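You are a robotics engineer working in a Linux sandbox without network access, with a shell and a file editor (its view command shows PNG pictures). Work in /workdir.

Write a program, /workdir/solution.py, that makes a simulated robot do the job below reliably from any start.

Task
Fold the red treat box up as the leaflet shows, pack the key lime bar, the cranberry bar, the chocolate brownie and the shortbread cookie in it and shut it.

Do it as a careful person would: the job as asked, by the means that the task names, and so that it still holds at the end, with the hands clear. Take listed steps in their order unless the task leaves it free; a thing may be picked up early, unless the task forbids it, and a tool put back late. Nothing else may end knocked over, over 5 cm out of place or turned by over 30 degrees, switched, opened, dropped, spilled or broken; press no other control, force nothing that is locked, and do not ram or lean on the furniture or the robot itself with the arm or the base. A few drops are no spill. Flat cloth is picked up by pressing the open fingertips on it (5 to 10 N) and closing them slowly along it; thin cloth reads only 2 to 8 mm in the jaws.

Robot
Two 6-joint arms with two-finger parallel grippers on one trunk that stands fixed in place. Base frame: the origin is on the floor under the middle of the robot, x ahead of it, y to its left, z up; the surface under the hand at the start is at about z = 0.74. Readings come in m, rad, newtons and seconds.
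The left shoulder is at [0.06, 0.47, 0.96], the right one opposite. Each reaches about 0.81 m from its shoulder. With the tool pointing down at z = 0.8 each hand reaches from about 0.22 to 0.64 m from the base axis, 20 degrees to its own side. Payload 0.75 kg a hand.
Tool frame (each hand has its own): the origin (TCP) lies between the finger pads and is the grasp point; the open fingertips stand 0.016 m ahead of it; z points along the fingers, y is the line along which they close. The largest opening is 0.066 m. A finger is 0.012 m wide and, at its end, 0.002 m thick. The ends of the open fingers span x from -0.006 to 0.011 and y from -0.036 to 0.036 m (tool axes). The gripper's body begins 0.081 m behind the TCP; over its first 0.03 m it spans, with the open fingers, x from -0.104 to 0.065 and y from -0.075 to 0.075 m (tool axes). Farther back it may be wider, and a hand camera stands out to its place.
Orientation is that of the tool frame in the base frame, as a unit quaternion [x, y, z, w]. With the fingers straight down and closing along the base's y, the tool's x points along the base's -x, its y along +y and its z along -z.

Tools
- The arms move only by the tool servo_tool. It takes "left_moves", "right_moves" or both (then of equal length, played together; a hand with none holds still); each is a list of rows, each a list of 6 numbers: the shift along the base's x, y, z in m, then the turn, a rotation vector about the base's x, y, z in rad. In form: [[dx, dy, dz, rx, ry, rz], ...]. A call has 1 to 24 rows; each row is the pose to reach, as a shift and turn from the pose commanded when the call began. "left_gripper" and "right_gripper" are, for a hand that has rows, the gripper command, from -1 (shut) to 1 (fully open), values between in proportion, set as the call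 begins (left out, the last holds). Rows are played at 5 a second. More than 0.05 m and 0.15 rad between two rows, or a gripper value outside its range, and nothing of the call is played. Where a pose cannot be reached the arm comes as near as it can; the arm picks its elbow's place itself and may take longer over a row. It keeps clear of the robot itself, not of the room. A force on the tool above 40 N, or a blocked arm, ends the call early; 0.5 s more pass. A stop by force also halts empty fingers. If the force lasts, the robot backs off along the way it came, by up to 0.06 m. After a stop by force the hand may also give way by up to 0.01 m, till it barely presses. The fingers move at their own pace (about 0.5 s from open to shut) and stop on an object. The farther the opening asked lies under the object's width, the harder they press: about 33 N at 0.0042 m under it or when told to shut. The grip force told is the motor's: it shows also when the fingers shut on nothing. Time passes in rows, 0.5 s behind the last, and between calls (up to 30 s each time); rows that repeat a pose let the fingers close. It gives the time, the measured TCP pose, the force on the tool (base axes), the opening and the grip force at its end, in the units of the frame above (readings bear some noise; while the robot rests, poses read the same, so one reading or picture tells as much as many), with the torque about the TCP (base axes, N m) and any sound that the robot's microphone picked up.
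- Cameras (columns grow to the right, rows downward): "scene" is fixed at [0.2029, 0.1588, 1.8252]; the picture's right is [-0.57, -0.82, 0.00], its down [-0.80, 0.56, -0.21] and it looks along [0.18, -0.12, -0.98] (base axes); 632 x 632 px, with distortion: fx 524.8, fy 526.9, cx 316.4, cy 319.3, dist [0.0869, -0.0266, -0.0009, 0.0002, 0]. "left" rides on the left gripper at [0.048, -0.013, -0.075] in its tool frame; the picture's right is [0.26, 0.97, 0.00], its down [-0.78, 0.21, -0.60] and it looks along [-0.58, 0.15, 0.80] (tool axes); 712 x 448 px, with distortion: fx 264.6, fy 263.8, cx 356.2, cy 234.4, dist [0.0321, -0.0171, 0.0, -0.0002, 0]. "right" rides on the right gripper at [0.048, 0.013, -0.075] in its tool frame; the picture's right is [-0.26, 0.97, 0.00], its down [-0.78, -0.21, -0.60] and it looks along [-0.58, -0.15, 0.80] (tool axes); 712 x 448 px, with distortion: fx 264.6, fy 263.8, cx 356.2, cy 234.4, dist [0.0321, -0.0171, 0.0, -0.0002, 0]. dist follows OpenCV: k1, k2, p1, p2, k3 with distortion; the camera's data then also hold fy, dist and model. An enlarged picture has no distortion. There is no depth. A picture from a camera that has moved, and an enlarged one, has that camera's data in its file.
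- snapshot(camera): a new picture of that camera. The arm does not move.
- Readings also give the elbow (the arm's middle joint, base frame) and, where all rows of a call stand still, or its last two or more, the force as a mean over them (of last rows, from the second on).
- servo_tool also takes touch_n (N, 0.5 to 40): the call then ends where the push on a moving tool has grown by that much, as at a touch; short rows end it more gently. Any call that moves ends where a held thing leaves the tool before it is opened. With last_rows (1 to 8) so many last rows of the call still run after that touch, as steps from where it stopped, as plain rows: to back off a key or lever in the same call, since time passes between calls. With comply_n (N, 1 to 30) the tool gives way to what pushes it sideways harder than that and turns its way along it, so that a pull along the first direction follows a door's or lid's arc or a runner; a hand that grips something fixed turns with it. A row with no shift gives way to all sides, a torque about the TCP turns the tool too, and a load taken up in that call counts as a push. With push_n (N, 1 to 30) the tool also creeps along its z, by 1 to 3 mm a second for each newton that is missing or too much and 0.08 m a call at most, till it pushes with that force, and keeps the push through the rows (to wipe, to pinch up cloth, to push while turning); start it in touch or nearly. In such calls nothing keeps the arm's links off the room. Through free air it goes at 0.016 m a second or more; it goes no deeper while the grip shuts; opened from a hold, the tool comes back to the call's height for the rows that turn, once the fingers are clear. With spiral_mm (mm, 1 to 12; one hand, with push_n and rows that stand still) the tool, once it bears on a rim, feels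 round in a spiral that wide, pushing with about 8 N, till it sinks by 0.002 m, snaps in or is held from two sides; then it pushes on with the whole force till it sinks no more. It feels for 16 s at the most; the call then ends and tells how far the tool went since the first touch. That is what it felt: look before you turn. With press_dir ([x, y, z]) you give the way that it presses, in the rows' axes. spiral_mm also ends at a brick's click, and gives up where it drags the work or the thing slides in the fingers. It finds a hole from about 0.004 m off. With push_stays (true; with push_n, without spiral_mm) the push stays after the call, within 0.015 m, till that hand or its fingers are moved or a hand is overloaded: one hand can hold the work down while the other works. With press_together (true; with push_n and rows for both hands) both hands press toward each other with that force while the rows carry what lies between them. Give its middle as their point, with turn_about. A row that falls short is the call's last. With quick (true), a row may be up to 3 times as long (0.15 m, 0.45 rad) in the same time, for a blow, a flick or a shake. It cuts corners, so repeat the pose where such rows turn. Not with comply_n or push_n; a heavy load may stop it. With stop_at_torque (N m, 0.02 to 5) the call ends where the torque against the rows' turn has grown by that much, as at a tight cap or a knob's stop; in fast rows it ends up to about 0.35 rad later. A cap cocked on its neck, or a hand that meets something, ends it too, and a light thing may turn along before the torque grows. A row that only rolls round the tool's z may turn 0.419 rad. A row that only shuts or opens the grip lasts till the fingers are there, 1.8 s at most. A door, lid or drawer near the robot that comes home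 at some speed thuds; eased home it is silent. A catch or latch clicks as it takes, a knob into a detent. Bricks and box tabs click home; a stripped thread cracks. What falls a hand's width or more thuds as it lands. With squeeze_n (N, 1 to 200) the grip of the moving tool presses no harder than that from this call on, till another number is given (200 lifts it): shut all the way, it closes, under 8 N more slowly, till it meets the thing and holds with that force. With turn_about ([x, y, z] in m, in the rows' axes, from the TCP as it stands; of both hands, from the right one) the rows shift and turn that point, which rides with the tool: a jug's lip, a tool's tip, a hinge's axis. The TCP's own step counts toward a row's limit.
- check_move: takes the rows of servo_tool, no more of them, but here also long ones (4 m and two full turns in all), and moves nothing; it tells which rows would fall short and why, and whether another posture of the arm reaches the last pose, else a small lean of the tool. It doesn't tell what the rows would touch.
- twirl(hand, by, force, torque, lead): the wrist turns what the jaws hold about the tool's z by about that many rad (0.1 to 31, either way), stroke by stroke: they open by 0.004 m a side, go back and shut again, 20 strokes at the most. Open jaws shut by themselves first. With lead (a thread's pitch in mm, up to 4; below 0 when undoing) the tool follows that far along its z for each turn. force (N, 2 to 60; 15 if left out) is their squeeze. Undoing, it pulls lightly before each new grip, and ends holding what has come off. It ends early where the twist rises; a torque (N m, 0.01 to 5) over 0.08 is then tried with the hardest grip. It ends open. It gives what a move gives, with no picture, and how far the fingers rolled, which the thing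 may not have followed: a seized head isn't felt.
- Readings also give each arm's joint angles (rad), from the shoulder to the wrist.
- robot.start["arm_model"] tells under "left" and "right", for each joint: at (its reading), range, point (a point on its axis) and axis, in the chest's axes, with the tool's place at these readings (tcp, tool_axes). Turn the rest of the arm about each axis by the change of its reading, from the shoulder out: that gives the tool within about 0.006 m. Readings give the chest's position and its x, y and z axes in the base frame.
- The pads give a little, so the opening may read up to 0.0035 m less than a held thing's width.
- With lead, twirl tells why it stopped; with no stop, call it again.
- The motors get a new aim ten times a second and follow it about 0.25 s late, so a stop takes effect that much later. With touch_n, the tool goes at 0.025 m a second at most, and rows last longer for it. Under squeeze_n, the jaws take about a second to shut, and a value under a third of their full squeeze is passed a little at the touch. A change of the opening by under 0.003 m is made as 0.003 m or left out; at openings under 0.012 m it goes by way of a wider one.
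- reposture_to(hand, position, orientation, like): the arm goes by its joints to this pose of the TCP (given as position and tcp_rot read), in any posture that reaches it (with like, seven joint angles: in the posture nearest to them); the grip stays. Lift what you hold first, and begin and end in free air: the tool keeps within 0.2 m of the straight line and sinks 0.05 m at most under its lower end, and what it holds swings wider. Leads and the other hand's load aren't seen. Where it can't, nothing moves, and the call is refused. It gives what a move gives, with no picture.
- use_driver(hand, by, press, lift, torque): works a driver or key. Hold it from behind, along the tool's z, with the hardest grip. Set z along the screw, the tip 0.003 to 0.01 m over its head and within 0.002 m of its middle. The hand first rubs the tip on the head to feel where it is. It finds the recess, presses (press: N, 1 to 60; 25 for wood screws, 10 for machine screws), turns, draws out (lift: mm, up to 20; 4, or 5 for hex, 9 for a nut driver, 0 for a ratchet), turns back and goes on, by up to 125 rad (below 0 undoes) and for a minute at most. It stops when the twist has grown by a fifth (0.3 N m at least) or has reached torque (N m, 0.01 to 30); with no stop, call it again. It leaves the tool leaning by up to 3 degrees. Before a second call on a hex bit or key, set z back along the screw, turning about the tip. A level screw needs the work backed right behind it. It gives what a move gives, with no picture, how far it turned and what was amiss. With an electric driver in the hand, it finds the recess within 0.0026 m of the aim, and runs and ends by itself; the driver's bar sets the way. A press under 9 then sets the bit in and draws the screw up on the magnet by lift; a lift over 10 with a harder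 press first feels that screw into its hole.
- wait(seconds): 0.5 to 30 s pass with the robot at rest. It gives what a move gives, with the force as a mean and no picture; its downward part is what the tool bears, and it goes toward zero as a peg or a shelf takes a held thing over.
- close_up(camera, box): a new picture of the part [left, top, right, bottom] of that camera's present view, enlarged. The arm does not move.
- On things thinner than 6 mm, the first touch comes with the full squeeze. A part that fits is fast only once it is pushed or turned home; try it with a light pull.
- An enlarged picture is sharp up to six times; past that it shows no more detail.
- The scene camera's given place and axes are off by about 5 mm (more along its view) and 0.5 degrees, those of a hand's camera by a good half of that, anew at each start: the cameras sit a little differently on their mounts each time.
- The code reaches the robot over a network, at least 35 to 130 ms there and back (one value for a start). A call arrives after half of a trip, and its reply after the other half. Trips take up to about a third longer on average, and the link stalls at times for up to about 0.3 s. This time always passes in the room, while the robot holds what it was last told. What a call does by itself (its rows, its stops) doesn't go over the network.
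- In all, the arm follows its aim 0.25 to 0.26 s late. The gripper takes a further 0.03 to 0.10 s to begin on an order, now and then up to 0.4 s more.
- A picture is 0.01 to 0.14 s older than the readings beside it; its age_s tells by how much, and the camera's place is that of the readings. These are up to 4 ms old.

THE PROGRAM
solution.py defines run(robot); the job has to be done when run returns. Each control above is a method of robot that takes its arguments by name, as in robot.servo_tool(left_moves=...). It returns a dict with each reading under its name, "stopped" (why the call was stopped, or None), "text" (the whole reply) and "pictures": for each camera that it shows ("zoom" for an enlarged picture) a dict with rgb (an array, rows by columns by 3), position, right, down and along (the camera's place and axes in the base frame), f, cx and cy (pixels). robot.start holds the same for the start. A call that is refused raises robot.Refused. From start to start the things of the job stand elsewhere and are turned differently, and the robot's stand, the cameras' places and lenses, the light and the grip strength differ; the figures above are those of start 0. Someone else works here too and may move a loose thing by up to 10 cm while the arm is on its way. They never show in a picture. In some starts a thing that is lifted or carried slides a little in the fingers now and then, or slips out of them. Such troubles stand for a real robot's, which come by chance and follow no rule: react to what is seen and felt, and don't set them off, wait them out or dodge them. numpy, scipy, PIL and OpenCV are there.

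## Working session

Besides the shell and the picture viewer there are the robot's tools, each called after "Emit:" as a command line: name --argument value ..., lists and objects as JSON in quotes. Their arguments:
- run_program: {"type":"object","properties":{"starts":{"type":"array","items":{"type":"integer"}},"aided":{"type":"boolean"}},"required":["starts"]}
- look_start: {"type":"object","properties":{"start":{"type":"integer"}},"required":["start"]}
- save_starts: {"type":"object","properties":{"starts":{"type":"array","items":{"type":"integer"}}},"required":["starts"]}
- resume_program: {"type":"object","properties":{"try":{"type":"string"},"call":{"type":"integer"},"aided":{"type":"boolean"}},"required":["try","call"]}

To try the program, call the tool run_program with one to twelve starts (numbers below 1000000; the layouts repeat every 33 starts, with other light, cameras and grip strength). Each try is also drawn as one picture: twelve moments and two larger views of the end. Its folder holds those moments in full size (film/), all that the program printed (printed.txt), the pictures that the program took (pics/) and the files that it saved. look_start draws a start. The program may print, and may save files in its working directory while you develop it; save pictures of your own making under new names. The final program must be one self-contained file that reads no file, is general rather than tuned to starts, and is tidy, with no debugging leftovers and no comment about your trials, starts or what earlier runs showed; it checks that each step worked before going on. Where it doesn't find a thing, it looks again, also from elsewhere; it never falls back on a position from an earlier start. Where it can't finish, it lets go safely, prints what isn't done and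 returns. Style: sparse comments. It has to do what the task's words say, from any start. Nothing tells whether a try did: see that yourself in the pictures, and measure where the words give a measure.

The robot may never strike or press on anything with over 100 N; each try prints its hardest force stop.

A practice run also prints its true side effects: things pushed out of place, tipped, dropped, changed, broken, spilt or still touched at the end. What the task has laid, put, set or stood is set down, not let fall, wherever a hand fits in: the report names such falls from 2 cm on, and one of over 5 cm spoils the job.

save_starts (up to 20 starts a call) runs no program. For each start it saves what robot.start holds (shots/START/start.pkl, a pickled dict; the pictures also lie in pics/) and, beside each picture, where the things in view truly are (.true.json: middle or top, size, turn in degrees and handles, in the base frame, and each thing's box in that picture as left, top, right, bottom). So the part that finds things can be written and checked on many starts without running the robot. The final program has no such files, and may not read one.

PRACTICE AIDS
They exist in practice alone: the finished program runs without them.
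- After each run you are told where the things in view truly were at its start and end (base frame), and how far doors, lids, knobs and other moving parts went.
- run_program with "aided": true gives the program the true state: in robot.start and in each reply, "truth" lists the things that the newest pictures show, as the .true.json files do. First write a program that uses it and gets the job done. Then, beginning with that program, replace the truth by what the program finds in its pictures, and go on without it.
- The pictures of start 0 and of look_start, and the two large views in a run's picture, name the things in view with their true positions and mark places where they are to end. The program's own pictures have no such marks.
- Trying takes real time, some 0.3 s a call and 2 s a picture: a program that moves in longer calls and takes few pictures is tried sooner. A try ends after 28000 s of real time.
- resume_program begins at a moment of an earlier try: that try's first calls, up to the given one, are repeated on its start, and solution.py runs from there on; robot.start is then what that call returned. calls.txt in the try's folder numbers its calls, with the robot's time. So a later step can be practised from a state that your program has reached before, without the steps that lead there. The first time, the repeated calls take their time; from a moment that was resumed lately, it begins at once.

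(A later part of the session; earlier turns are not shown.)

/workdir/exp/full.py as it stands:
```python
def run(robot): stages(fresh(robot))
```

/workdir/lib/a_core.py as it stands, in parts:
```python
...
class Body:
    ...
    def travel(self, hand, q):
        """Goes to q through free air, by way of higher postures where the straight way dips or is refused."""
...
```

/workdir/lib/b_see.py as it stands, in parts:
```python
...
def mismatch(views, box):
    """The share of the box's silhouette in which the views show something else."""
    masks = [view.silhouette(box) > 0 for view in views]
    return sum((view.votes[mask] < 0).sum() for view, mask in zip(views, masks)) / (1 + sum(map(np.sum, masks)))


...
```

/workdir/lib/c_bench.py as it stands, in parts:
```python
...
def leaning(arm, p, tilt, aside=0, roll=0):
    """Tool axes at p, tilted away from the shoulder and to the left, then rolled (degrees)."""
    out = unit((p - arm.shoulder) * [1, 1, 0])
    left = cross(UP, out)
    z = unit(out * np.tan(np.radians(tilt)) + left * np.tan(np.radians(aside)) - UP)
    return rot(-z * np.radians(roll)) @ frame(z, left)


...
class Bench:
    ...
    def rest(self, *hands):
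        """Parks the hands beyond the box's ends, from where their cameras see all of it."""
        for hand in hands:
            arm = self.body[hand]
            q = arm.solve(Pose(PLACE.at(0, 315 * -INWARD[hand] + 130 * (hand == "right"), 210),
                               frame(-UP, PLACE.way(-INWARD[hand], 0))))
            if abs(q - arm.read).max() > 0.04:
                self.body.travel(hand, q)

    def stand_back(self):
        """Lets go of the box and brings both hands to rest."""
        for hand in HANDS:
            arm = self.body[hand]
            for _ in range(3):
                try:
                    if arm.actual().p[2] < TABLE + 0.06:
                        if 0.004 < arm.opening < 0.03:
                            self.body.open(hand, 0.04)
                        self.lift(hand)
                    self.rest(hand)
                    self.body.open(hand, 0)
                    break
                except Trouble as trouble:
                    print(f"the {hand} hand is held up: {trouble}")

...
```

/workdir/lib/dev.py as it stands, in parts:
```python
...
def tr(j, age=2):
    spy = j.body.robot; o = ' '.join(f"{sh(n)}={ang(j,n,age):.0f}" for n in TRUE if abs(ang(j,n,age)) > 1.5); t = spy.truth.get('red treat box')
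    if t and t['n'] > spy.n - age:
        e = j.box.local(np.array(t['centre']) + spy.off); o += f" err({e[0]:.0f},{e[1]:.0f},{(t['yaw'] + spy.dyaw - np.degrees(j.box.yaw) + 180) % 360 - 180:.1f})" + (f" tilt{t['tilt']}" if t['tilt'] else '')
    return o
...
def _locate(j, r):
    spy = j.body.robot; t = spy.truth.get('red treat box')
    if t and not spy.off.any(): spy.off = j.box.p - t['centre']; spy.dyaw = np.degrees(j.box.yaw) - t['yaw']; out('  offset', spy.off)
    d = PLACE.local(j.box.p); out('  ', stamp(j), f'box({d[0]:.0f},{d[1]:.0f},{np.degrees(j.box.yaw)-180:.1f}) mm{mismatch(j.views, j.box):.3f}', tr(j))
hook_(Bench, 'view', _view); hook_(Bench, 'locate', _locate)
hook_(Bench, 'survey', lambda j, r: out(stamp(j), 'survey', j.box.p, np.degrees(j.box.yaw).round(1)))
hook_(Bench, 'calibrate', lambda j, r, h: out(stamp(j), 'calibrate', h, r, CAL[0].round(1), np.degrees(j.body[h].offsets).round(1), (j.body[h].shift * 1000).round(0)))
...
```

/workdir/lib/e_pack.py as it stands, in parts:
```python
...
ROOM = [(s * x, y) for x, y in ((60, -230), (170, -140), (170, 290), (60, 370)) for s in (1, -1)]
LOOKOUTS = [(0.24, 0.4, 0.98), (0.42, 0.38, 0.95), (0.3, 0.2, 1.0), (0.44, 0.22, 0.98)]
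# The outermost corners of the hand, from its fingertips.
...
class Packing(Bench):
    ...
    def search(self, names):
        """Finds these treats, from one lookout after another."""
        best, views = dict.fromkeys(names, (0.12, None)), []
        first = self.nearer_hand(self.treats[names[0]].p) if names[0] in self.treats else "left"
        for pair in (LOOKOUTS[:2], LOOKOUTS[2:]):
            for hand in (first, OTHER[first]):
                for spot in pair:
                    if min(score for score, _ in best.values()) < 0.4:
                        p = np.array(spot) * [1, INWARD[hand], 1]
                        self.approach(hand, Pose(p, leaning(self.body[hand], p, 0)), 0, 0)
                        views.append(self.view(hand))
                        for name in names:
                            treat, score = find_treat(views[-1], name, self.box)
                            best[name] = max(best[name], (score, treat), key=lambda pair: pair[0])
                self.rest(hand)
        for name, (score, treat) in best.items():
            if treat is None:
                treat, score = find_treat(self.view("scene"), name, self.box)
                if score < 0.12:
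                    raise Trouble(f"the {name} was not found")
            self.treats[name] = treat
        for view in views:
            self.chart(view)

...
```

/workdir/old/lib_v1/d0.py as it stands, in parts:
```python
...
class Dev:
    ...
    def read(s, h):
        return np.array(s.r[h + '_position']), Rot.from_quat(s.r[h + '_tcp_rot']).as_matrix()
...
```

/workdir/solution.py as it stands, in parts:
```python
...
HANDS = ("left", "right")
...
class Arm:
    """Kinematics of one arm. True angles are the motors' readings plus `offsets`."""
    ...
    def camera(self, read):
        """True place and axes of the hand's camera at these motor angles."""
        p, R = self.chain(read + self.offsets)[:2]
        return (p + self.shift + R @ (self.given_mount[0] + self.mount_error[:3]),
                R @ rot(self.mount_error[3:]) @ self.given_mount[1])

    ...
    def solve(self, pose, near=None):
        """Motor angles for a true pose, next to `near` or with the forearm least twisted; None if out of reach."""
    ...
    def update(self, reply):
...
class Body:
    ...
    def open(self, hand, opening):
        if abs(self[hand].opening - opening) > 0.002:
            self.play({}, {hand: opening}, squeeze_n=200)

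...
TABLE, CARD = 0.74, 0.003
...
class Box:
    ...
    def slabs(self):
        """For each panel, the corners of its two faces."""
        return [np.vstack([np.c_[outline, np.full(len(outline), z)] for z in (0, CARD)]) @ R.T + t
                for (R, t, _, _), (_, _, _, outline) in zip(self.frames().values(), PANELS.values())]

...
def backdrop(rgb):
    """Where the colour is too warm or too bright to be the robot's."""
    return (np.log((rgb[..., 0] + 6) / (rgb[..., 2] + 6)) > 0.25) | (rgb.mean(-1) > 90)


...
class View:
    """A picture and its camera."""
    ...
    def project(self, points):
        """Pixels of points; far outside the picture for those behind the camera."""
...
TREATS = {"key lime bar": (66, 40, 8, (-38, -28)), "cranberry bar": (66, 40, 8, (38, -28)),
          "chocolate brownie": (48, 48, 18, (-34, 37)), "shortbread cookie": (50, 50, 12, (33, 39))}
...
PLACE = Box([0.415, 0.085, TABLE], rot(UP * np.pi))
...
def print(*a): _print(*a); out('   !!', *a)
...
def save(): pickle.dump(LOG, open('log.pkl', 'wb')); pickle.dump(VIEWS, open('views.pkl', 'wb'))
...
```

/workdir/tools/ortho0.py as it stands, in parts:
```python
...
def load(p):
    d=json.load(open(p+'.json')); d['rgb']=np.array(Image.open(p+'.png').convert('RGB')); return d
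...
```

View /workdir/view/m.png

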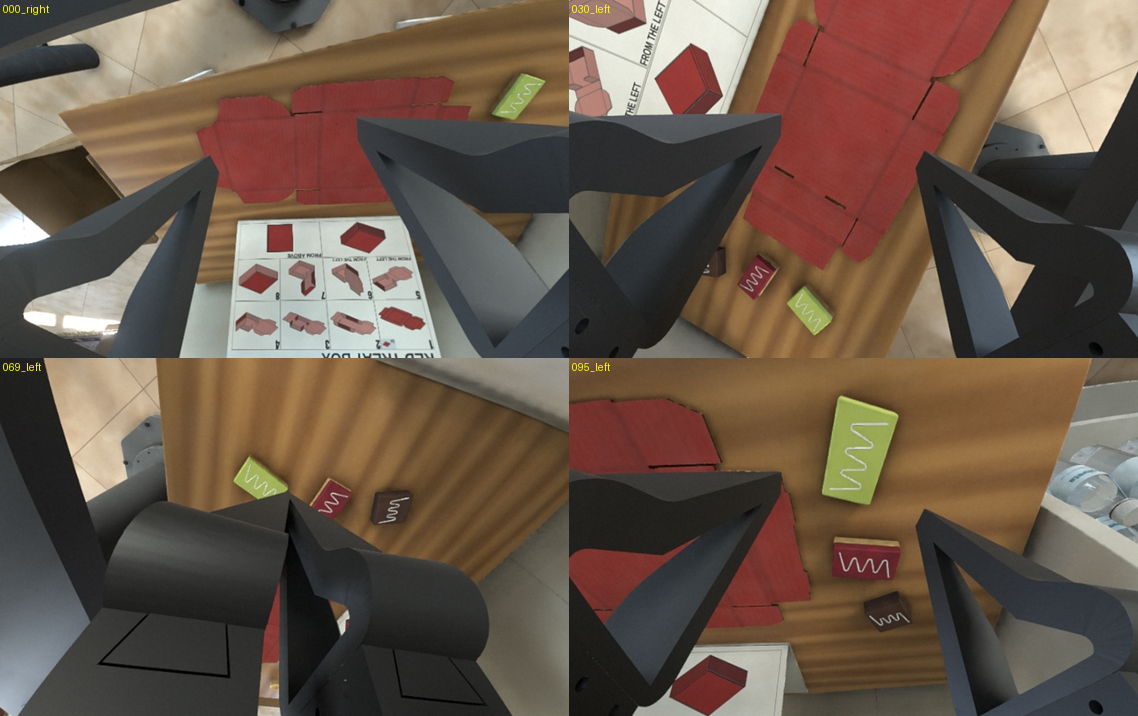

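```bash
cd /workdir && grep -v '^\[ck' runs/050_start12/dev.txt | head -90; cat tools/dry3.py tools/smoke.py
```

```text
c6 t5 survey [0.4608 0.0752 0.74  ] 172.4
c30 t35 calibrate left True [1.2 1.9 1.5 5.1 1.6 0.9 1.8 1.5 1.9 1.8] [-0.9 -0.3  0.3  0.9 -3.5 -1.2] [-18.  -3.  -4.]
c54 t63 calibrate right True [0.7 0.8 1.3 1.3 3.9 0.6 1.2 1.5 0.5 2.1] [ 0.1 -0.2  0.3  1.1 -0.  -2.6] [ 3. -2. -0.]
  offset [-0.0032  0.0017 -0.001 ]
   c60 t68 box(-46,9,-7.9) mm0.014  err(0,0,0.0)
    c62 see key 0.00 [0.237 0.054]  err[-166. -278.] -63
    c62 see cra 0.02 [0.339 0.527]  err[-166.  203.] 36
    c62 see cho 0.09 [0.302 0.516]  err[-298.  175.] -18
    c62 see sho 0.04 [ 0.579 -0.317]  err[ 0. 19.] 0
    c64 see key 0.73 [0.401 0.33 ]  err[-2. -2.] 0
    c64 see cra 0.59 [0.501 0.324]  err[-4.  0.] 3
    c64 see cho 0.07 [0.508 0.32 ]  err[-92. -21.] -30
    c64 see sho 0.01 [0.382 0.511]  err[-197.  847.] 0
    c67 see key 0.00 [0.691 0.18 ]  err[ 288. -152.] 66
    c67 see cra 0.00 [ 0.349 -0.405]  err[-156. -729.] 45
    c67 see cho 0.29 [0.589 0.32 ]  err[-11. -21.] 30
    c67 see sho 0.03 [ 0.245 -0.378]  err[-334.  -42.] 0
    c69 see key 0.00 [ 0.59 -0.5 ]  err[ 187. -832.] -12
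    c69 see cra 0.04 [0.676 0.088]  err[ 171. -236.] -36
    c69 see cho 0.01 [0.858 0.093]  err[ 258. -248.] 21
    c69 see sho 0.05 [ 0.365 -0.501]  err[-214. -165.] 0
    c72 see key 0.76 [0.401 0.328]  err[-2. -4.] 0
    c72 see cra 0.76 [0.501 0.32 ]  err[-4. -4.] 0
    c72 see cho 0.53 [0.597 0.339]  err[-3. -2.] 0
    c72 see sho 0.07 [0.246 0.215]  err[-333.  551.] 0
    c74 see key 0.17 [0.4  0.33]  err[-3. -2.] 0
    c74 see cra 0.71 [0.502 0.321]  err[-3. -3.] 0
    c74 see cho 0.62 [0.598 0.34 ]  err[-2. -1.] 3
    c74 see sho 0.05 [ 0.58  -0.326]  err[ 1. 10.] 0
    c77 see key 0.00 [ 0.231 -0.152]  err[-172. -484.] -75
    c77 see cra 0.00 [0.757 0.125]  err[ 252. -199.] -39
    c77 see cho 0.09 [ 0.244 -0.183]  err[-356. -524.] -15
    c77 see sho 0.47 [ 0.579 -0.334]  err[0. 2.] 0
c78 t92 MOVE THE KEY LIME BAR ASIDE
    plan left key [0.401 0.328] -> [0.4  0.37] ((180, 0, 0), 8)
    c81 see key 0.66 [0.402 0.33 ]  err[-1. -2.] 0
    c83 see key 0.65 [0.4   0.331]  err[-3. -1.] 0
    c85 grip w39.0 g5.5
c91 t113 MOVE THE CRANBERRY BAR ASIDE
    plan left cra [0.501 0.32 ] -> [0.5  0.36] ((0, 0, 0), -89)
    c94 see cra 0.64 [0.502 0.323]  err[-3. -1.] 0
    c96 see cra 0.64 [0.503 0.322]  err[-2. -2.] 0
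    c98 grip w39.4 g4.2
c104 t138 SLIDE THE BOX INTO PLACE
   c113 t151 box(-4,-3,-1.2) mm0.012  err(-2,1,-0.7)
c113 t151 PRISE UP THE FAR SIDE
    c117 grip w61.1 g10.5
    prise far side False
   c126 t176 box(-1,-3,-0.6) mm0.013  err(1,-1,-0.3)
    c130 grip w60.2 g12.3
    prise far side True
   c139 t200 box(5,-3,0.5) mm0.010  err(-1,-1,-0.3)
c139 t200 PRISE UP THE NEAR SIDE
    c143 grip w54.6 g11.6
    prise near side True
   c152 t224 box(3,-3,-0.3) mm0.010  err(0,-0,0.4)
c152 t224 FOLD THE FAR SIDE UP
   c171 t259 box(8,-6,1.2) mm0.011 ffe=-42 err(-5,1,-1.1)
    gauge fs 81
c171 t259 FOLD THE NEAR SIDE UP
   c191 t298 box(14,-6,2.7) mm0.016 nfe=-13 ffe=-42 err(-13,-2,-2.6)
    gauge ns 90
c191 t298 FOLD THE EARS IN
   c202 t329  stopped in row 23 (left hand): the force on the tool passed its limit at 40 N (the readings are from after the stop); the commanded pose is now the measured one
   !! fold the ears in: stopped in row 23 (left hand): the force on the tool passed its limit at 40 N (the readings are from after the stop); the commanded pose is now the measured one
   c204 t332 thud 
   c209 t336 box(22,-5,3.8) mm0.046 ns=87 fs=91 nfe=8 ffe=74 nbe=-13 front=2 err(-82,-121,-33.6) tilt5
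    gauge ffe 81
    gauge nfe 81
c209 t336 FOLD THE EARS IN
   c230 t388 box(25,-5,2.2) mm0.034 ns=65 fs=90 nfe=9 ffe=74 nbe=-4 front=2 err(-87,-120,-31.0) tilt5
    gauge fbe 93
    gauge nbe 93
c230 t388 STAND THE FRONT WALL UP
c230 t388 PRISE UP THE INNER
    c234 grip w35.4 g2.5
    prise inner False
   c243 t410 box(25,-13,13.3) mm0.034 ns=51 fs=88 nfe=18 ffe=74 nbe=-3 front=2 err(-125,-88,-36.1) tilt4
c243 t410 SLIDE THE BOX INTO PLACE
   c252 t423 box(8,-17,-1.2) mm0.029 ns=21 nfe=18 ffe=74 front=2 err(-140,-62,-32.7) tilt4
   c256 t431  stopped in row 5 (left hand): the force on the tool passed its limit at 40 N (the readings are from after the stop); the commanded pose is now the measured one
   !! slide the box into place: stopped in row 5 (left hand): the force on the tool passed its limit at 40 N (the readings are from after the stop); the commanded pose is now the measured one
   c262 t437 box(9,-27,1.6) mm0.040 ns=22 nfe=18 ffe=74 err(-144,-40,-34.5) tilt4
   c266 t444  stopped in row 5 (left hand): the force on the tool passed its limit at 41 N (the readings are from after the stop); the commanded pose is now the measured one
   !! slide the box into place: stopped in row 5 (left hand): the force on the tool passed its limit at 41 N (the readings are from after the stop); the commanded pose is now the measured one
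   c272 t451 box(-136,-58,-32.8) mm0.033 ns=22 nfe=18 ffe=74 err(8,0,2.0) tilt3
   c282 t471 box(-1,-7,-1.3) mm0.016 nfe=17 ffe=74 err(-3,1,-0.6)
    c286 grip w47.4 g12.1
    prise inner True
   c295 t496 box(-2,-5,-1.4) mm0.010 nfe=17 ffe=74 inner=8 err(-2,-0,-0.4)
# kinematic clearance check with faked vision: dry3.py START [stage ...]
import sys,pickle,os,json,glob,numpy as np
from scipy.spatial import cKDTree
from scipy.spatial.transform import Rotation as Rot
G={}; exec(compile(''.join(open(f'/workdir/lib/{n}.py').read() for n in ('a_core','b_see','b_treat','c_bench','d_fold','e_pack','f_job')),'solution.py','exec'),G); globals().update({k:v for k,v in G.items() if not k.startswith('__')})
S=int(sys.argv[1]); st=pickle.load(open(f'/workdir/shots/{S}/start.pkl','rb')); T={}
for fn in glob.glob(f'/workdir/shots/{S}/pics/000_*.true.json'):
    d=json.load(open(fn)); T.update({t['name']:t for t in (d['things'] if isinstance(d,dict) else d)})
src=open('/workdir/tools/dry2.py').read(); exec(src[src.index('def grid'):src.index('class Fake')])
class Fake:
    Refused=RuntimeError; start=st; w={'left':0.066,'right':0.066}; t=0
    def reply(s):
        r=dict(st,clock=s.t,stopped=None,text='',heard='click click')
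        for h,a in j.body.arms.items():
            p,R=a.chain(a.aim)[:2]; r[h+'_position']=list(p); r[h+'_tcp_rot']=list(Rot.from_matrix(R).as_quat()); r[h+'_joint angles']=list(np.insert(a.aim,2,0)); r[h+'_gripper_width']=s.w[h]
        return r
    def reposture_to(s,hand,like,**k): j.body[hand].aim=np.delete(like,2); s.t+=2.5; return s.reply()
    def servo_tool(s,**k): s.t+=0.6+0.2*max(len(v) for n,v in k.items() if 'moves' in n); return s.reply()
    def wait(s,seconds): s.t+=seconds; return s.reply()
f=Fake(); j=Job(f); t=T['red treat box']; j.box=Box([*t['centre'][:2],0.74],rot(UP*np.radians(t['yaw'])))
W={n:Treat(n,[*T[n]['centre'][:2],0.74],np.radians(T[n]['yaw'])) for n in TREATS}; SC=View(st['pictures']['scene']); CUR=[None]
Bench.view=lambda s,*a:SC; Bench.locate=lambda s:None; Bench.survey=lambda s:(s.rest('right','left'),s.chart(SC),[s.chart(View(st['pictures'][h])) for h in HANDS])
def stands(s,n,a,*k): s.box.angles[n]=a; return True
Bench.stands=stands; G['fit_view']=lambda *a:(None,0); cal=Bench.calibrate; Bench.calibrate=lambda s,h:cal(s,h) or True
def ft(v,n,*a,**k): CUR[0]=n; return Treat(n,W[n].p,W[n].yaw),0.9
G['find_treat']=ft; mt=Packing.move_treat
def move_treat(s,h,n,goal,way,angles,turn):
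    print('   move',h,n[:3],W[n].p[:2].round(3),goal[:2].round(3),angles,round(np.degrees(turn))); mt(s,h,n,goal,way,angles,turn); W[n]=s.treats[n]
Packing.move_treat=move_treat
M={}; play0=Body.play
def note(k,v,info=''):
    if k not in M or v<M[k][0]: M[k]=(v,info)
def play(b,rows,grip=None,**o):
    for h,w in (grip or {}).items(): f.w[h]=W[CUR[0]].width if o.get('squeeze_n')==SQUEEZE else w+0.007 if 11<o.get('squeeze_n',0)<15 else w
    tag=sys._getframe(1); names=[]
    while tag and len(names)<4:
        if tag.f_code.co_name not in ('move','<module>','anchor','travel'): names.append(f'{tag.f_code.co_name}')
        tag=tag.f_back
    tag='<'.join(names[:2]); T=cKDTree(j.box.cloud()); C={h:cloud(h,f.w[h]) for h in HANDS}
    for i in range(0,max([len(r) for r in rows.values()]+[0]),2):
        V={}
        for h in HANDS:
            a=b[h]; q=rows[h][min(i,len(rows[h])-1)][0] if h in rows else a.aim; p,R,_,pts=a.chain(q); body,fin=(c@R.T+p for c in C[h])
            fore=pts[2]+(pts[3]-pts[2])*np.linspace(0,1,16)[:,None]; V[h]=np.vstack([body,fin]),fore
            if h in rows:
                note('table',body[:,2].min()-0.74,tag); note('box',min(T.query(body)[0].min(),T.query(fore)[0].min()-0.035),tag); A=np.vstack([body,fin])
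                if 'dry' in o: note('fingers',T.query(fin)[0].min(),tag)
                note('leaflet',(0.60+0.55*(A[:,2]-0.74)-A[:,0]).min(),tag); note('lim',np.minimum(q-a.range[:,0],a.range[:,1]-q).min()/1000*57.3,tag)
                note('shelf',0.56-A[:,1].max(),tag); low=A[A[:,2]<0.86]; note('platform',(low[:,0].min() if len(low) else 1)-0.2,tag)
                if 'dry' not in o: note('q4',abs(q[4])/1000*57.3,tag); prev=rows[h][min(i,len(rows[h])-1)-1][0] if 0<i else a.aim; note('-dq',-abs(q-prev).max()*57.3/1000,tag)
        (A,fa),(B,fb)=V['left'],V['right']; tb=cKDTree(B)
        note('hands',min(tb.query(A)[0].min(),tb.query(fa)[0].min()-0.035,cKDTree(A).query(fb)[0].min()-0.035),tag)
    if 'dry' not in o: return play0(b,rows,grip,**o)
anchor0=Body.anchor
def anchor(b,h,q):
    a=b[h]; play(b,{h:[(a.aim+(q-a.aim)*t,np.zeros(3)) for t in np.linspace(0,1,20)[1:]]},dry=True); anchor0(b,h,q)
Body.anchor=anchor; Body.play=play
lim=dict(table=25,box=15,leaflet=-150,q4=15,lim=8,platform=20,hands=30,fingers=12,shelf=15); lim['-dq']=-17
for s in sys.argv[2:] or ('get_ready','fold_sides','fold_ears','fold_front','fold_lid','fold_back','pack','shut'):
    M.clear(); t0=f.t
    if s=='fold': j.box.angles|={n:90 for n in NAMES if n!='floor'}|dict(back=48,lid=0,flap=66); continue
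    try: getattr(j,s)()
    except Trouble as e: print('TROUBLE',e)
    print(S,s,f'{f.t-t0:.0f}s',' '.join(f"{k}={v*1000:.0f}[{i}]" for k,(v,i) in M.items() if v*1000<lim[k]))
# runs solution.py against a fake robot that returns the start's pictures, to catch plain errors
import pickle,os,runpy,numpy as np,sys
os.chdir('/tmp'); G=runpy.run_path('/workdir/solution.py'); st=pickle.load(open('/workdir/shots/12/start.pkl','rb'))
class F:
    Refused=KeyError; start=st; n=0
    def __getattr__(s,name):
        def call(**k):
            s.n+=1
            if s.n>int(sys.argv[1]): raise SystemExit('enough')
            return dict(st,stopped=None,pictures=dict(st['pictures'],zoom=st['pictures']['scene']))
        return call
G['run'](F())
```

```bash
cd /workdir && cat > tools/cover.py <<'EOF'
import sys,pickle,numpy as np,cv2,glob,json
G={}; exec(compile(''.join(open(f'/workdir/lib/{n}.py').read() for n in ('a_core','b_see','b_treat','c_bench','d_fold','e_pack','f_job')),'solution.py','exec'),G); globals().update({k:v for k,v in G.items() if not k.startswith('__')})
M={}
for h in HANDS:
    acc=0
    for s in range(20):
        rgb=pickle.load(open(f'/workdir/shots/{s}/start.pkl','rb'))['pictures'][h]['rgb'].astype(np.float32); acc=acc+backdrop(rgb)
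    M[h]=cv2.morphologyEx((acc>=6).astype(np.uint8),cv2.MORPH_OPEN,np.ones((5,5)))
np.save('/workdir/view/mask.npy',np.array([M['left'],M['right']]))
cv2.imwrite('/workdir/view/m.png',np.hstack([M['left'],M['right']])[::2,::2]*255)
for s in range(20):
    T={}
    for fn in glob.glob(f'/workdir/shots/{s}/pics/000_*.true.json'):
        d=json.load(open(fn)); T.update({t['name']:t for t in (d['things'] if isinstance(d,dict) else d)})
    print(s,' '.join(f"{n[:3]}({T[n]['centre'][0]:.2f},{T[n]['centre'][1]:.2f})" for n in TREATS if n in T))
EOF
python3 tools/cover.py
```

```text
0 key(0.42,0.36) cra(0.52,0.39) cho(0.65,0.37) sho(0.35,-0.41)
1 key(0.76,0.31) cra(0.41,0.39) cho(0.58,0.40) sho(0.55,-0.32)
2 key(0.58,0.33) cra(0.45,0.40) cho(0.68,0.38) sho(0.56,-0.22)
3 key(0.35,0.38) cra(0.61,0.51) cho(0.40,0.47) sho(0.40,-0.29)
4 key(0.50,0.33) cra(0.41,0.37) cho(0.60,0.36) sho(0.34,-0.37)
5 key(0.38,0.33) cra(0.67,0.22) cho(0.64,0.38) sho(0.52,-0.32)
6 key(0.36,0.38) cra(0.62,0.35) cho(0.53,0.34) sho(0.57,-0.24)
7 key(0.52,0.42) cra(0.35,0.37) cho(0.54,0.51) sho(0.44,-0.26)
8 key(0.39,0.41) cra(0.45,0.31) cho(0.34,0.28) sho(0.38,-0.36)
9 key(0.61,0.35) cra(0.52,0.33) cho(0.40,0.41) sho(0.47,-0.26)
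10 key(0.64,0.31) cra(0.48,0.35) cho(0.63,0.40) sho(0.60,-0.37)
11 key(0.71,0.39) cra(0.49,0.36) cho(0.61,0.32) sho(0.48,-0.41)
12 key(0.41,0.33) cra(0.51,0.32) cho(0.60,0.34) sho(0.58,-0.34)
13 key(0.42,0.39) cra(0.66,0.36) cho(0.65,0.14) sho(0.40,-0.27)
14 key(0.35,0.37) cra(0.49,0.36) cho(0.58,0.31) sho(0.49,-0.26)
15 key(0.39,0.34) cra(0.31,0.42) cho(0.68,0.27) sho(0.47,-0.33)
16 key(0.35,0.35) cra(0.52,0.35) cho(0.46,0.43) sho(0.60,-0.22)
17 key(0.35,0.37) cra(0.49,0.41) cho(0.66,0.32) sho(0.39,-0.34)
18 key(0.43,0.47) cra(0.33,0.40) cho(0.59,0.35) sho(0.48,-0.24)
19 key(0.48,0.43) cra(0.42,0.36) cho(0.53,0.35) sho(0.40,-0.32)
```

View /workdir/view/m.png

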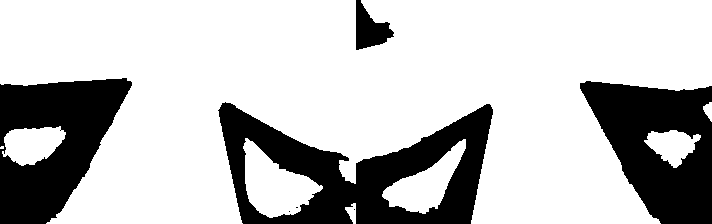

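```bash
cd /workdir && cat > tools/cover.py <<'EOF'
import sys,pickle,numpy as np,cv2,glob,json
G={}; exec(compile(''.join(open(f'/workdir/lib/{n}.py').read() for n in ('a_core','b_see','b_treat','c_bench','d_fold','e_pack','f_job')),'solution.py','exec'),G); globals().update({k:v for k,v in G.items() if not k.startswith('__')})
M=dict(zip(HANDS,np.load('/workdir/view/mask.npy'))); st=pickle.load(open('/workdir/shots/12/start.pkl','rb'))
for h in HANDS:
    M[h][:110]=1; n,l=cv2.connectedComponents(M[h]); M[h]=(l==l[50,356]).astype(np.uint8)
arms={h:Arm(h,st) for h in HANDS}
xs,ys=np.arange(0.9,0.15,-0.004),np.arange(0.65,-0.55,-0.004)
def tile(h,pose,z=TABLE):
    a=arms[h]; q=a.solve(pose); v=View(st['pictures'][h]); v.p,v.R=a.camera(q)
    px=v.project(np.stack(np.broadcast_arrays(xs[:,None],ys[None,:],z),-1)).astype(np.float32)
    m=cv2.remap(M[h],px,None,cv2.INTER_NEAREST); im=np.dstack([m*150+40]*3).astype(np.uint8)
    P=lambda p:np.round(np.c_[(0.65-p[:,1])/0.004,(0.9-p[:,0])/0.004]).astype(np.int32)
    for s in PLACE.slabs(): cv2.polylines(im,[P(s[:len(s)//2])],True,(0,0,255))
    cv2.polylines(im,[P(np.array([[.26,.48],[.8,.48],[.8,-.48],[.26,-.48]]))],True,(0,200,0)); cv2.circle(im,tuple(map(int,P(v.p[None])[0])),3,(255,0,0),-1); print(h,q.round(2),v.p.round(2)); return im
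T=[]
exec(sys.argv[1])
while len(T)%3: T.append(T[0]*0)
cv2.imwrite('/workdir/view/m.png',np.vstack([np.hstack(T[i:i+3]) for i in range(0,len(T),3)]))
EOF
python3 tools/cover.py "
for h in HANDS: T.append(tile(h,Pose(PLACE.at(0, 315 * -INWARD[h] + 130 * (h == 'right'), 210),frame(-UP, PLACE.way(-INWARD[h], 0)))))
for spot in LOOKOUTS: p=np.array(spot); T.append(tile('left',Pose(p,leaning(arms['left'],p,0))))"
```

```text
left [ 0.21  0.06  1.82 -0.    1.27 -1.37] [0.4  0.44 1.04]
right [ 0.31  0.09  1.78  0.    1.28 -1.26] [ 0.4  -0.41  1.04]
left [ 0.37 -0.52  2.27 -0.    1.39  0.  ] [0.19 0.4  1.07]
left [ 0.24  0.1   1.77 -0.    1.28 -0.  ] [0.37 0.38 1.04]
left [ 0.84  0.03  1.68 -0.    1.43 -0.  ] [0.26 0.22 1.09]
left [ 0.58  0.35  1.3  -0.    1.49 -0.  ] [0.4  0.23 1.07]
```

View /workdir/view/m.png

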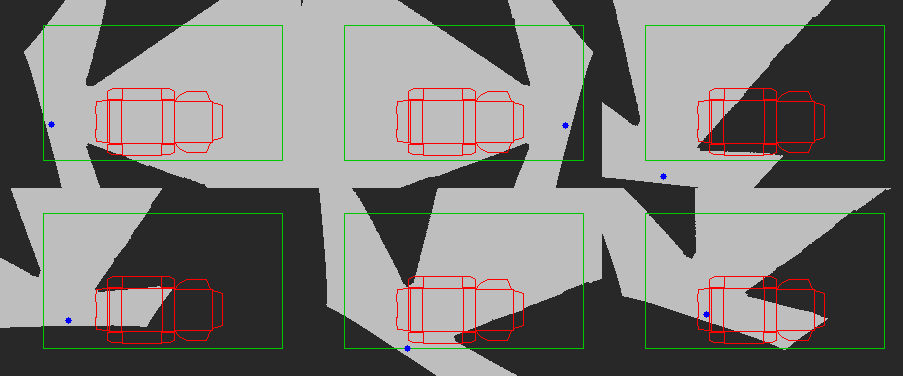

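```bash
cd /workdir && python3 - <<'EOF'
import re
def sub(f,a,b):
    s=open(f).read(); assert s.count(a)==1,(f,a,s.count(a)); open(f,'w').write(s.replace(a,b))
sub('lib/c_bench.py','''        """Parks the hands beyond the box's ends, from where their cameras see all of it."""''','''        """Parks the hands beyond the box's ends, from where their cameras see all of it between the open fingers."""''')
sub('lib/c_bench.py','''                self.body.travel(hand, q)

    def stand_back''','''                self.body.travel(hand, q)
            if arm.opening < 0.064:
                self.body.open(hand, 0.066)
                arm.loose = True

    def stand_back''') if 0 else None
sub('lib/c_bench.py','''                self.body.travel(hand, q)

    def stand_back''','''                self.body.travel(hand, q)
            self.body.open(hand, 0.066)

    def stand_back''')
sub('lib/c_bench.py','''                    self.body.open(hand, 0)
                    break''','''                    break''')
sub('lib/e_pack.py','leaning(self.body[hand], p, 0)), 0, 0)','leaning(self.body[hand], p, 0)), 0.066, 0)')
sub('lib/e_pack.py','LOOKOUTS = [(0.24, 0.4, 0.98), (0.42, 0.38, 0.95), (0.3, 0.2, 1.0), (0.44, 0.22, 0.98)]','LOOKOUTS = [(0.26, 0.4, 0.98), (0.42, 0.38, 0.95), (0.3, 0.2, 1.0), (0.44, 0.22, 0.98)]')
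sub('lib/dev.py',"""mm{mismatch(j.views, j.box):.3f}', tr(j))
""","""mm{mismatch(j.views, j.box):.3f}', tr(j))
    if t and t['n'] > spy.n - 2 and np.linalg.norm((np.array(t['centre']) + spy.off - j.box.p)[:2]) > 0.02: raise RuntimeError('box mislocated')
""")
EOF
./mk exp/full.py && python3 tools/smoke.py 30 2>&1 | tail -3; python3 tools/dry3.py 13
```

```text
enough
   move right sho [ 0.401 -0.267] [ 0.4  -0.34] (90, 0, 0) -8
13 get_ready 102s 
13 fold_sides 110s lim=7[hook<overfold] platform=6[hook<overfold] hands=29[overfold<fold]
13 fold_ears 105s platform=15[fold_ear<action]
13 fold_front 89s hands=30[lift<seat_tabs]
13 fold_lid 170s platform=18[hook<overfold]
13 fold_back 54s 
   move left key [0.416 0.394] [0.453 0.113] (180, 0, 0) -39
   move left cra [0.659 0.356] [0.377 0.113] (0, 15, 0) -137
   move left cho [0.645 0.135] [0.55 0.23] (0, 30, 0) -15
   move left cho [0.55 0.23] [0.449 0.048] (270, 0, 0) 26
   move right sho [ 0.4  -0.34] [0.382 0.046] (30, 15, 0) 39
13 pack 115s lim=6[move_treat<move_treat] q4=13[move_treat<move_treat]
13 shut 47s box=0[tuck_flap<action]
```

Emit:
run_program --starts '[0,6,12,13]' --aided true

```text
start 0: the program ran to its end; ended at 286 s after 177 calls; force stops 0; side effects: treat box left front ear is still touched; picture: runs/051_start0/film.png
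truly, at the start (base frame, m): red treat box middle [0.443, 0.096, 0.741], turned 146.0 degrees; key lime bar middle [0.417, 0.365, 0.749], turned 121.0 degrees; red treat box inside top [0.442, 0.094, 0.743], turned 146.0 degrees; cranberry bar middle [0.524, 0.394, 0.749], turned 125.0 degrees; chocolate brownie middle [0.645, 0.373, 0.749], turned 21.0 degrees; shortbread cookie middle [0.35, -0.414, 0.749], turned 43.0 degrees; flashlight battery middle [0.546, 0.58, 0.889], turned -90.0 degrees; red treat box lid middle [0.326, -0.074, 0.741], turned to -0.0 degrees (shut 90.0, open 0.0); red treat box back wall middle [0.383, 0.009, 0.741], turned to -0.0 degrees (shut 90.0, open 0.0); red treat box right lid wing middle [0.242, -0.02, 0.741], turned to 0.0 degrees (shut 90.0, open 0.0); red treat box left lid wing middle [0.407, -0.134, 0.741], turned to 0.0 degrees (shut 90.0, open 0.0); red treat box right back ear middle [0.292, 0.071, 0.741], turned to 0.0 degrees (shut 90.0, open 0.0); red treat box left back ear middle [0.475, -0.053, 0.741], turned to 0.0 degrees (shut 90.0, open 0.0); red treat box lid flap middle [0.272, -0.153, 0.741], turned to 0.0 degrees (shut 90.0, open 0.0); flashlight battery middle [0.545, 0.661, 0.889], turned -90.0 degrees; red treat box right side middle [0.352, 0.158, 0.741], turned to 0.0 degrees (shut 90.0, open 0.0)
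truly, at the end (base frame, m): red treat box middle [0.432, 0.307, 0.844], turned -138.0 degrees; key lime bar middle [0.417, 0.365, 0.749], turned 121.0 degrees; red treat box inside top [0.432, 0.305, 0.844], turned -138.0 degrees; cranberry bar middle [0.524, 0.394, 0.749], turned 125.0 degrees; chocolate brownie middle [0.645, 0.373, 0.749], turned 21.0 degrees; shortbread cookie middle [0.35, -0.414, 0.749], turned 43.0 degrees; red treat box left front ear middle [0.389, 0.392, 0.949], turned to -52.3 degrees (shut 90.0, open 0.0); red treat box left side middle [0.455, 0.324, 0.92], turned to 109.5 degrees (shut 90.0, open 0.0); red treat box front wall middle [0.354, 0.378, 0.851], turned to -1.1 degrees (shut 90.0, open 0.0); red treat box wall top middle [0.334, 0.397, 0.852], turned to 0.6 degrees (shut 90.0, open 0.0); red treat box inner wall middle [0.314, 0.415, 0.854], turned to 1.2 degrees (shut 90.0, open 0.0); red treat box left back ear middle [0.532, 0.262, 0.93], turned to -41.8 degrees (shut 90.0, open 0.0); red treat box back wall middle [0.509, 0.235, 0.838], turned to 6.3 degrees (shut 90.0, open 0.0); red treat box right side middle [0.382, 0.258, 0.789], turned to 93.3 degrees (shut 90.0, open 0.0); flashlight battery middle [0.546, 0.58, 0.889], turned -90.0 degrees; red treat box right front ear middle [0.299, 0.318, 0.782], turned to -39.0 degrees (shut 90.0, open 0.0)
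truly, parts that move: red treat box lid turns from 90 (shut) to 0 (open) degrees: -0 at the start, -0.2 to 1.8 on the way, 1.4 at the end; red treat box back wall turns from 90 (shut) to 0 (open) degrees: -0 at the start, -0.1 to 17.1 on the way, 6.3 at the end; red treat box right lid wing turns from 90 (shut) to 0 (open) degrees: 0 at the start, 0 to 2.1 on the way, 2.1 at the end; red treat box left lid wing turns from 90 (shut) to 0 (open) degrees: 0 at the start, 0 to 0.4 on the way, 0.3 at the end; red treat box right back ear turns from 90 (shut) to 0 (open) degrees: 0 at the start, -71 to 0.2 on the way, -39.4 at the end; red treat box left back ear turns from 90 (shut) to 0 (open) degrees: 0 at the start, -76.5 to 0 on the way, -41.8 at the end; red treat box lid flap turns from 90 (shut) to 0 (open) degrees: 0 at the start, 0 to 0 on the way, 0 at the end; red treat box right side turns from 90 (shut) to 0 (open) degrees: 0 at the start, 0 to 158.5 on the way, 93.3 at the end
fold the ears in: stopped in row 24 (left hand): the arm was blocked (hand on something outside); the commanded pose is now the measured one
ne(), tries)
                                    ~~~~~~~~~~~^^
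  File "solution.py", line 1586, in g
    def g(s, *a, **k): r = f(s, *a, **k); after(s, r, *a, **k); return r
                                          ~~~~~^^^^^^^^^^^^^^^
  File "solution.py", line 1595, in _locate
    if t and t['n'] > spy.n - 2 and np.linalg.norm((np.array(t['centre']) + spy.off - j.box.p)[:2]) > 0.02: raise RuntimeError('box mislocated')
                                                                                                            ^^^^^^^^^^^^^^^^^^^^^^^^^^^^^^^^^^^^
RuntimeError: box mislocated

start 6: the program ran to its end; ended at 327 s after 198 calls; force stops 0; side effects: treat box left front ear is still touched; picture: runs/051_start6/film.png
truly, at the start (base frame, m): red treat box middle [0.409, 0.115, 0.741], turned 166.0 degrees; key lime bar middle [0.358, 0.38, 0.749], turned -28.0 degrees; red treat box inside top [0.408, 0.114, 0.743], turned 166.0 degrees; cranberry bar middle [0.621, 0.351, 0.749], turned -22.0 degrees; chocolate brownie middle [0.525, 0.341, 0.749], turned -155.0 degrees; shortbread cookie middle [0.569, -0.24, 0.749], turned -74.0 degrees; red treat box lid middle [0.358, -0.085, 0.741], turned to 0.0 degrees (shut 90.0, open 0.0); red treat box back wall middle [0.383, 0.013, 0.741], turned to -0.0 degrees (shut 90.0, open 0.0); red treat box right lid wing middle [0.26, -0.063, 0.741], turned to 0.0 degrees (shut 90.0, open 0.0); red treat box right back ear middle [0.276, 0.04, 0.741], turned to 0.0 degrees (shut 90.0, open 0.0); red treat box left lid wing middle [0.455, -0.112, 0.741], turned to 0.0 degrees (shut 90.0, open 0.0); red treat box lid flap middle [0.335, -0.178, 0.741], turned to 0.0 degrees (shut 90.0, open 0.0); red treat box left back ear middle [0.49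, -0.014, 0.741], turned to 0.0 degrees (shut 90.0, open 0.0); red treat box inner wall middle [0.448, 0.271, 0.741], turned to 0.0 degrees (shut 90.0, open 0.0); red treat box right side middle [0.302, 0.142, 0.741], turned to 0.0 degrees (shut 90.0, open 0.0); red treat box wall top middle [0.441, 0.244, 0.741], turned to -0.0 degrees (shut 90.0, open 0.0)
truly, at the end (base frame, m): red treat box middle [0.426, 0.312, 0.843], turned -137.0 degrees; key lime bar middle [0.358, 0.38, 0.749], turned -28.0 degrees; red treat box inside top [0.426, 0.31, 0.844], turned -137.0 degrees; cranberry bar middle [0.621, 0.351, 0.749], turned -22.0 degrees; chocolate brownie middle [0.525, 0.341, 0.749], turned -155.0 degrees; shortbread cookie middle [0.571, -0.282, 0.749], turned -84.0 degrees; red treat box left front ear middle [0.383, 0.397, 0.949], turned to -52.8 degrees (shut 90.0, open 0.0); red treat box left side middle [0.448, 0.329, 0.92], turned to 109.9 degrees (shut 90.0, open 0.0); red treat box front wall middle [0.347, 0.383, 0.851], turned to -1.1 degrees (shut 90.0, open 0.0); red treat box wall top middle [0.327, 0.401, 0.852], turned to 0.6 degrees (shut 90.0, open 0.0); red treat box inner wall middle [0.307, 0.419, 0.854], turned to 1.2 degrees (shut 90.0, open 0.0); red treat box left back ear middle [0.525, 0.267, 0.931], turned to -43.2 degrees (shut 90.0, open 0.0); red treat box back wall middle [0.503, 0.24, 0.838], turned to 6.6 degrees (shut 90.0, open 0.0); red treat box right side middle [0.376, 0.262, 0.789], turned to 92.7 degrees (shut 90.0, open 0.0); red treat box right front ear middle [0.293, 0.322, 0.782], turned to -37.2 degrees (shut 90.0, open 0.0); red treat box left lid wing middle [0.616, 0.203, 0.919], turned to 0.2 degrees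 (shut 90.0, open 0.0)
truly, parts that move: red treat box lid turns from 90 (shut) to 0 (open) degrees: 0 at the start, -0.2 to 1.9 on the way, 1.4 at the end; red treat box back wall turns from 90 (shut) to 0 (open) degrees: -0 at the start, -0.1 to 17.7 on the way, 6.6 at the end; red treat box right lid wing turns from 90 (shut) to 0 (open) degrees: 0 at the start, 0 to 2.1 on the way, 2.1 at the end; red treat box right back ear turns from 90 (shut) to 0 (open) degrees: 0 at the start, -68.8 to 0.3 on the way, -37.7 at the end; red treat box left lid wing turns from 90 (shut) to 0 (open) degrees: 0 at the start, 0 to 0.3 on the way, 0.2 at the end; red treat box lid flap turns from 90 (shut) to 0 (open) degrees: 0 at the start, 0 to 0.4 on the way, 0.4 at the end; red treat box left back ear turns from 90 (shut) to 0 (open) degrees: 0 at the start, -78.2 to 0.3 on the way, -43.2 at the end; red treat box inner wall turns from 90 (shut) to 0 (open) degrees: 0 at the start, 0 to 2.6 on the way, 1.2 at the end
fold the ears in: stopped in row 24 (left hand): the arm was blocked (hand on something outside); the commanded pose is now the measured one
ne(), tries)
                                    ~~~~~~~~~~~^^
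  File "solution.py", line 1586, in g
    def g(s, *a, **k): r = f(s, *a, **k); after(s, r, *a, **k); return r
                                          ~~~~~^^^^^^^^^^^^^^^
  File "solution.py", line 1595, in _locate
    if t and t['n'] > spy.n - 2 and np.linalg.norm((np.array(t['centre']) + spy.off - j.box.p)[:2]) > 0.02: raise RuntimeError('box mislocated')
                                                                                                            ^^^^^^^^^^^^^^^^^^^^^^^^^^^^^^^^^^^^
RuntimeError: box mislocated

start 12: the program ran to its end; ended at 162 s after 122 calls; force stops 0; side effects: none; picture: runs/051_start12/film.png
truly, at the start (base frame, m): red treat box middle [0.464, 0.074, 0.741], turned 172.0 degrees; key lime bar middle [0.406, 0.33, 0.749], turned 156.0 degrees; red treat box inside top [0.464, 0.072, 0.743], turned 172.0 degrees; cranberry bar middle [0.508, 0.322, 0.749], turned -105.0 degrees; chocolate brownie middle [0.603, 0.339, 0.749], turned 108.0 degrees; shortbread cookie middle [0.582, -0.338, 0.749], turned 141.0 degrees; red treat box right front ear middle [0.37, 0.196, 0.741], turned to -0.0 degrees (shut 90.0, open 0.0); red treat box inner wall middle [0.487, 0.233, 0.741], turned to 0.0 degrees (shut 90.0, open 0.0); red treat box wall top middle [0.483, 0.206, 0.741], turned to -0.0 degrees (shut 90.0, open 0.0); red treat box front wall middle [0.479, 0.179, 0.741], turned to -0.0 degrees (shut 90.0, open 0.0); red treat box right side middle [0.355, 0.09, 0.741], turned to 0.0 degrees (shut 90.0, open 0.0); red treat box right back ear middle [0.34, -0.014, 0.741], turned to 0.0 degrees (shut 90.0, open 0.0); red treat box left front ear middle [0.589, 0.165, 0.741], turned to -0.0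 degrees (shut 90.0, open 0.0); red treat box right lid wing middle [0.335, -0.119, 0.741], turned to 0.0 degrees (shut 90.0, open 0.0); flashlight battery middle [0.546, 0.58, 0.889], turned -90.0 degrees; red treat box back wall middle [0.449, -0.031, 0.741], turned to -0.0 degrees (shut 90.0, open 0.0)
truly, at the end (base frame, m): red treat box middle [0.425, 0.083, 0.742], turned 178.0 degrees; key lime bar middle [0.409, 0.37, 0.749], turned 164.0 degrees; red treat box inside top [0.425, 0.082, 0.743], turned 178.0 degrees; cranberry bar middle [0.506, 0.361, 0.749], turned 165.0 degrees; chocolate brownie middle [0.603, 0.339, 0.749], turned 108.0 degrees; shortbread cookie middle [0.582, -0.338, 0.749], turned 141.0 degrees; flashlight battery middle [0.546, 0.58, 0.889], turned -90.0 degrees; red treat box lid flap middle [0.415, -0.219, 0.742], turned to 0.0 degrees (shut 90.0, open 0.0); red treat box inner wall middle [0.43, 0.243, 0.742], turned to 0.0 degrees (shut 90.0, open 0.0); red treat box wall top middle [0.429, 0.216, 0.742], turned to 0.2 degrees (shut 90.0, open 0.0); red treat box front wall middle [0.428, 0.189, 0.741], turned to -0.0 degrees (shut 90.0, open 0.0); flashlight battery middle [0.545, 0.661, 0.889], turned -90.0 degrees; red treat box right front ear middle [0.318, 0.194, 0.742], turned to 0.0 degrees (shut 90.0, open 0.0); red treat box lid middle [0.418, -0.123, 0.741], turned to 0.0 degrees (shut 90.0, open 0.0); red treat box left front ear middle [0.539, 0.187, 0.742], turned to 0.0 degrees (shut 90.0, open 0.0); red treat box left lid wing middle [0.518, -0.129, 0.742], turned to 0.2 degrees (shut 90.0, open 0.0)
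truly, parts that move: red treat box right front ear turns from 90 (shut) to 0 (open) degrees: -0 at the start, -0 to -0 on the way, 0 at the end; red treat box inner wall turns from 90 (shut) to 0 (open) degrees: 0 at the start, 0 to 0 on the way, 0 at the end; red treat box wall top turns from 90 (shut) to 0 (open) degrees: -0 at the start, -0 to 0.2 on the way, 0.2 at the end; red treat box front wall turns from 90 (shut) to 0 (open) degrees: -0 at the start, -0 to -0 on the way, -0 at the end; red treat box right side turns from 90 (shut) to 0 (open) degrees: 0 at the start, 0 to 0.1 on the way, 0.1 at the end; red treat box right back ear turns from 90 (shut) to 0 (open) degrees: 0 at the start, 0 to 0 on the way, 0 at the end; red treat box left front ear turns from 90 (shut) to 0 (open) degrees: -0 at the start, -0 to -0 on the way, 0 at the end; red treat box right lid wing turns from 90 (shut) to 0 (open) degrees: 0 at the start, 0 to 0.2 on the way, 0.2 at the end
prise up the far side: the left hand cannot reach [0.529 0.102 0.745]
prise up the far side: the left hand cannot reach [0.534 0.097 0.741]
prise up the far side: the left hand cannot reach [0.529 0.101 0.745]
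prise up the far side: the left hand cannot reach [0.538 0.097 0.741]
prise up the far side: the left hand cannot reach [0.529 0.102 0.741]
STOPPED fold_sides could not prise up the far side

start 13: the program ran to its end; ended at 735 s after 426 calls; force stops 0; side effects: none; picture: runs/051_start13/film.png
truly, at the start (base frame, m): red treat box middle [0.435, 0.116, 0.741], turned 176.0 degrees; key lime bar middle [0.416, 0.394, 0.749], turned 129.0 degrees; red treat box inside top [0.435, 0.114, 0.743], turned 176.0 degrees; cranberry bar middle [0.659, 0.356, 0.749], turned 47.0 degrees; chocolate brownie middle [0.645, 0.135, 0.749], turned -11.0 degrees; shortbread cookie middle [0.401, -0.267, 0.749], turned -61.0 degrees; red treat box inner wall middle [0.446, 0.276, 0.741], turned to 0.0 degrees (shut 90.0, open 0.0); red treat box wall top middle [0.444, 0.249, 0.741], turned to -0.0 degrees (shut 90.0, open 0.0); red treat box right back ear middle [0.318, 0.018, 0.741], turned to 0.0 degrees (shut 90.0, open 0.0); red treat box right lid wing middle [0.321, -0.086, 0.741], turned to 0.0 degrees (shut 90.0, open 0.0); red treat box front wall middle [0.442, 0.222, 0.741], turned to -0.0 degrees (shut 90.0, open 0.0); red treat box right front ear middle [0.332, 0.231, 0.741], turned to -0.0 degrees (shut 90.0, open 0.0); red treat box lid middle [0.422, -0.09, 0.741], turned to 0.0 degrees (shut 90.0, open 0.0); red treat box back wall middle [0.428, 0.011, 0.741], turned to -0.0 degrees (shut 90.0, open 0.0); red treat box left front ear middle [0.553, 0.216, 0.741], turned to -0.0 degrees (shut 90.0, open 0.0); red treat box right side middle [0.325, 0.123, 0.741], turned to -0.0 degrees (shut 90.0, open 0.0)
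truly, at the end (base frame, m): red treat box middle [0.449, 0.054, 0.742], turned 166.0 degrees; key lime bar middle [0.416, 0.394, 0.749], turned 129.0 degrees; red treat box inside top [0.448, 0.052, 0.743], turned 166.0 degrees; cranberry bar middle [0.659, 0.356, 0.749], turned 47.0 degrees; chocolate brownie middle [0.645, 0.135, 0.749], turned -11.0 degrees; shortbread cookie middle [0.4, -0.349, 0.749], turned -71.0 degrees; red treat box lid flap middle [0.376, -0.239, 0.742], turned to 0.0 degrees (shut 90.0, open 0.0); red treat box inner wall middle [0.486, 0.205, 0.756], turned to 36.6 degrees (shut 90.0, open 0.0); red treat box right front ear middle [0.384, 0.181, 0.765], turned to 6.5 degrees (shut 90.0, open 0.0); red treat box left lid wing middle [0.496, -0.174, 0.742], turned to 0.3 degrees (shut 90.0, open 0.0); red treat box wall top middle [0.481, 0.183, 0.742], turned to 0.3 degrees (shut 90.0, open 0.0); red treat box lid middle [0.399, -0.146, 0.741], turned to 0.1 degrees (shut 90.0, open 0.0); red treat box front wall middle [0.474, 0.157, 0.742], turned to -0.1 degrees (shut 90.0, open 0.0); red treat box right lid wing middle [0.301, -0.125, 0.742], turned to 0.5 degrees (shut 90.0, open 0.0); red treat box left front ear middle [0.56, 0.137, 0.766], turned to -3.7 degrees (shut 90.0, open 0.0); red treat box right side middle [0.355, 0.077, 0.764], turned to 65.2 degrees (shut 90.0, open 0.0)
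truly, parts that move: red treat box inner wall turns from 90 (shut) to 0 (open) degrees: 0 at the start, 0 to 66.4 on the way, 36.6 at the end; red treat box wall top turns from 90 (shut) to 0 (open) degrees: -0 at the start, -0.8 to 11.8 on the way, 0.3 at the end; red treat box right back ear turns from 90 (shut) to 0 (open) degrees: 0 at the start, -69.1 to 16.9 on the way, 3.8 at the end; red treat box right lid wing turns from 90 (shut) to 0 (open) degrees: 0 at the start, 0 to 0.5 on the way, 0.5 at the end; red treat box front wall turns from 90 (shut) to 0 (open) degrees: -0 at the start, -4.4 to 3 on the way, -0.1 at the end; red treat box right front ear turns from 90 (shut) to 0 (open) degrees: -0 at the start, -69.1 to 14.6 on the way, 6.5 at the end; red treat box lid turns from 90 (shut) to 0 (open) degrees: 0 at the start, -0.2 to 0.9 on the way, 0.1 at the end; red treat box back wall turns from 90 (shut) to 0 (open) degrees: -0 at the start, -3.4 to 10.7 on the way, -0 at the end
move the chocolate brownie aside: the left hand cannot reach [0.654 0.144 0.77 ]
stand the front wall up: stopped in row 4 (left hand): the arm was blocked (hand on something outside); the commanded pose is now the measured one
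stand the front wall up: stopped in row 4 (left hand): the arm was blocked (hand on something outside); the commanded pose is now the measured one
stand the front wall up: stopped in row 4 (left hand): the arm was blocked (hand on something outside); the commanded pose is now the measured one
stand the front wall up: stopped in row 4 (left hand): the arm was blocked (hand on something outside); the commanded pose is now the measured one
STOPPED fold_front could not stand the front wall up
```

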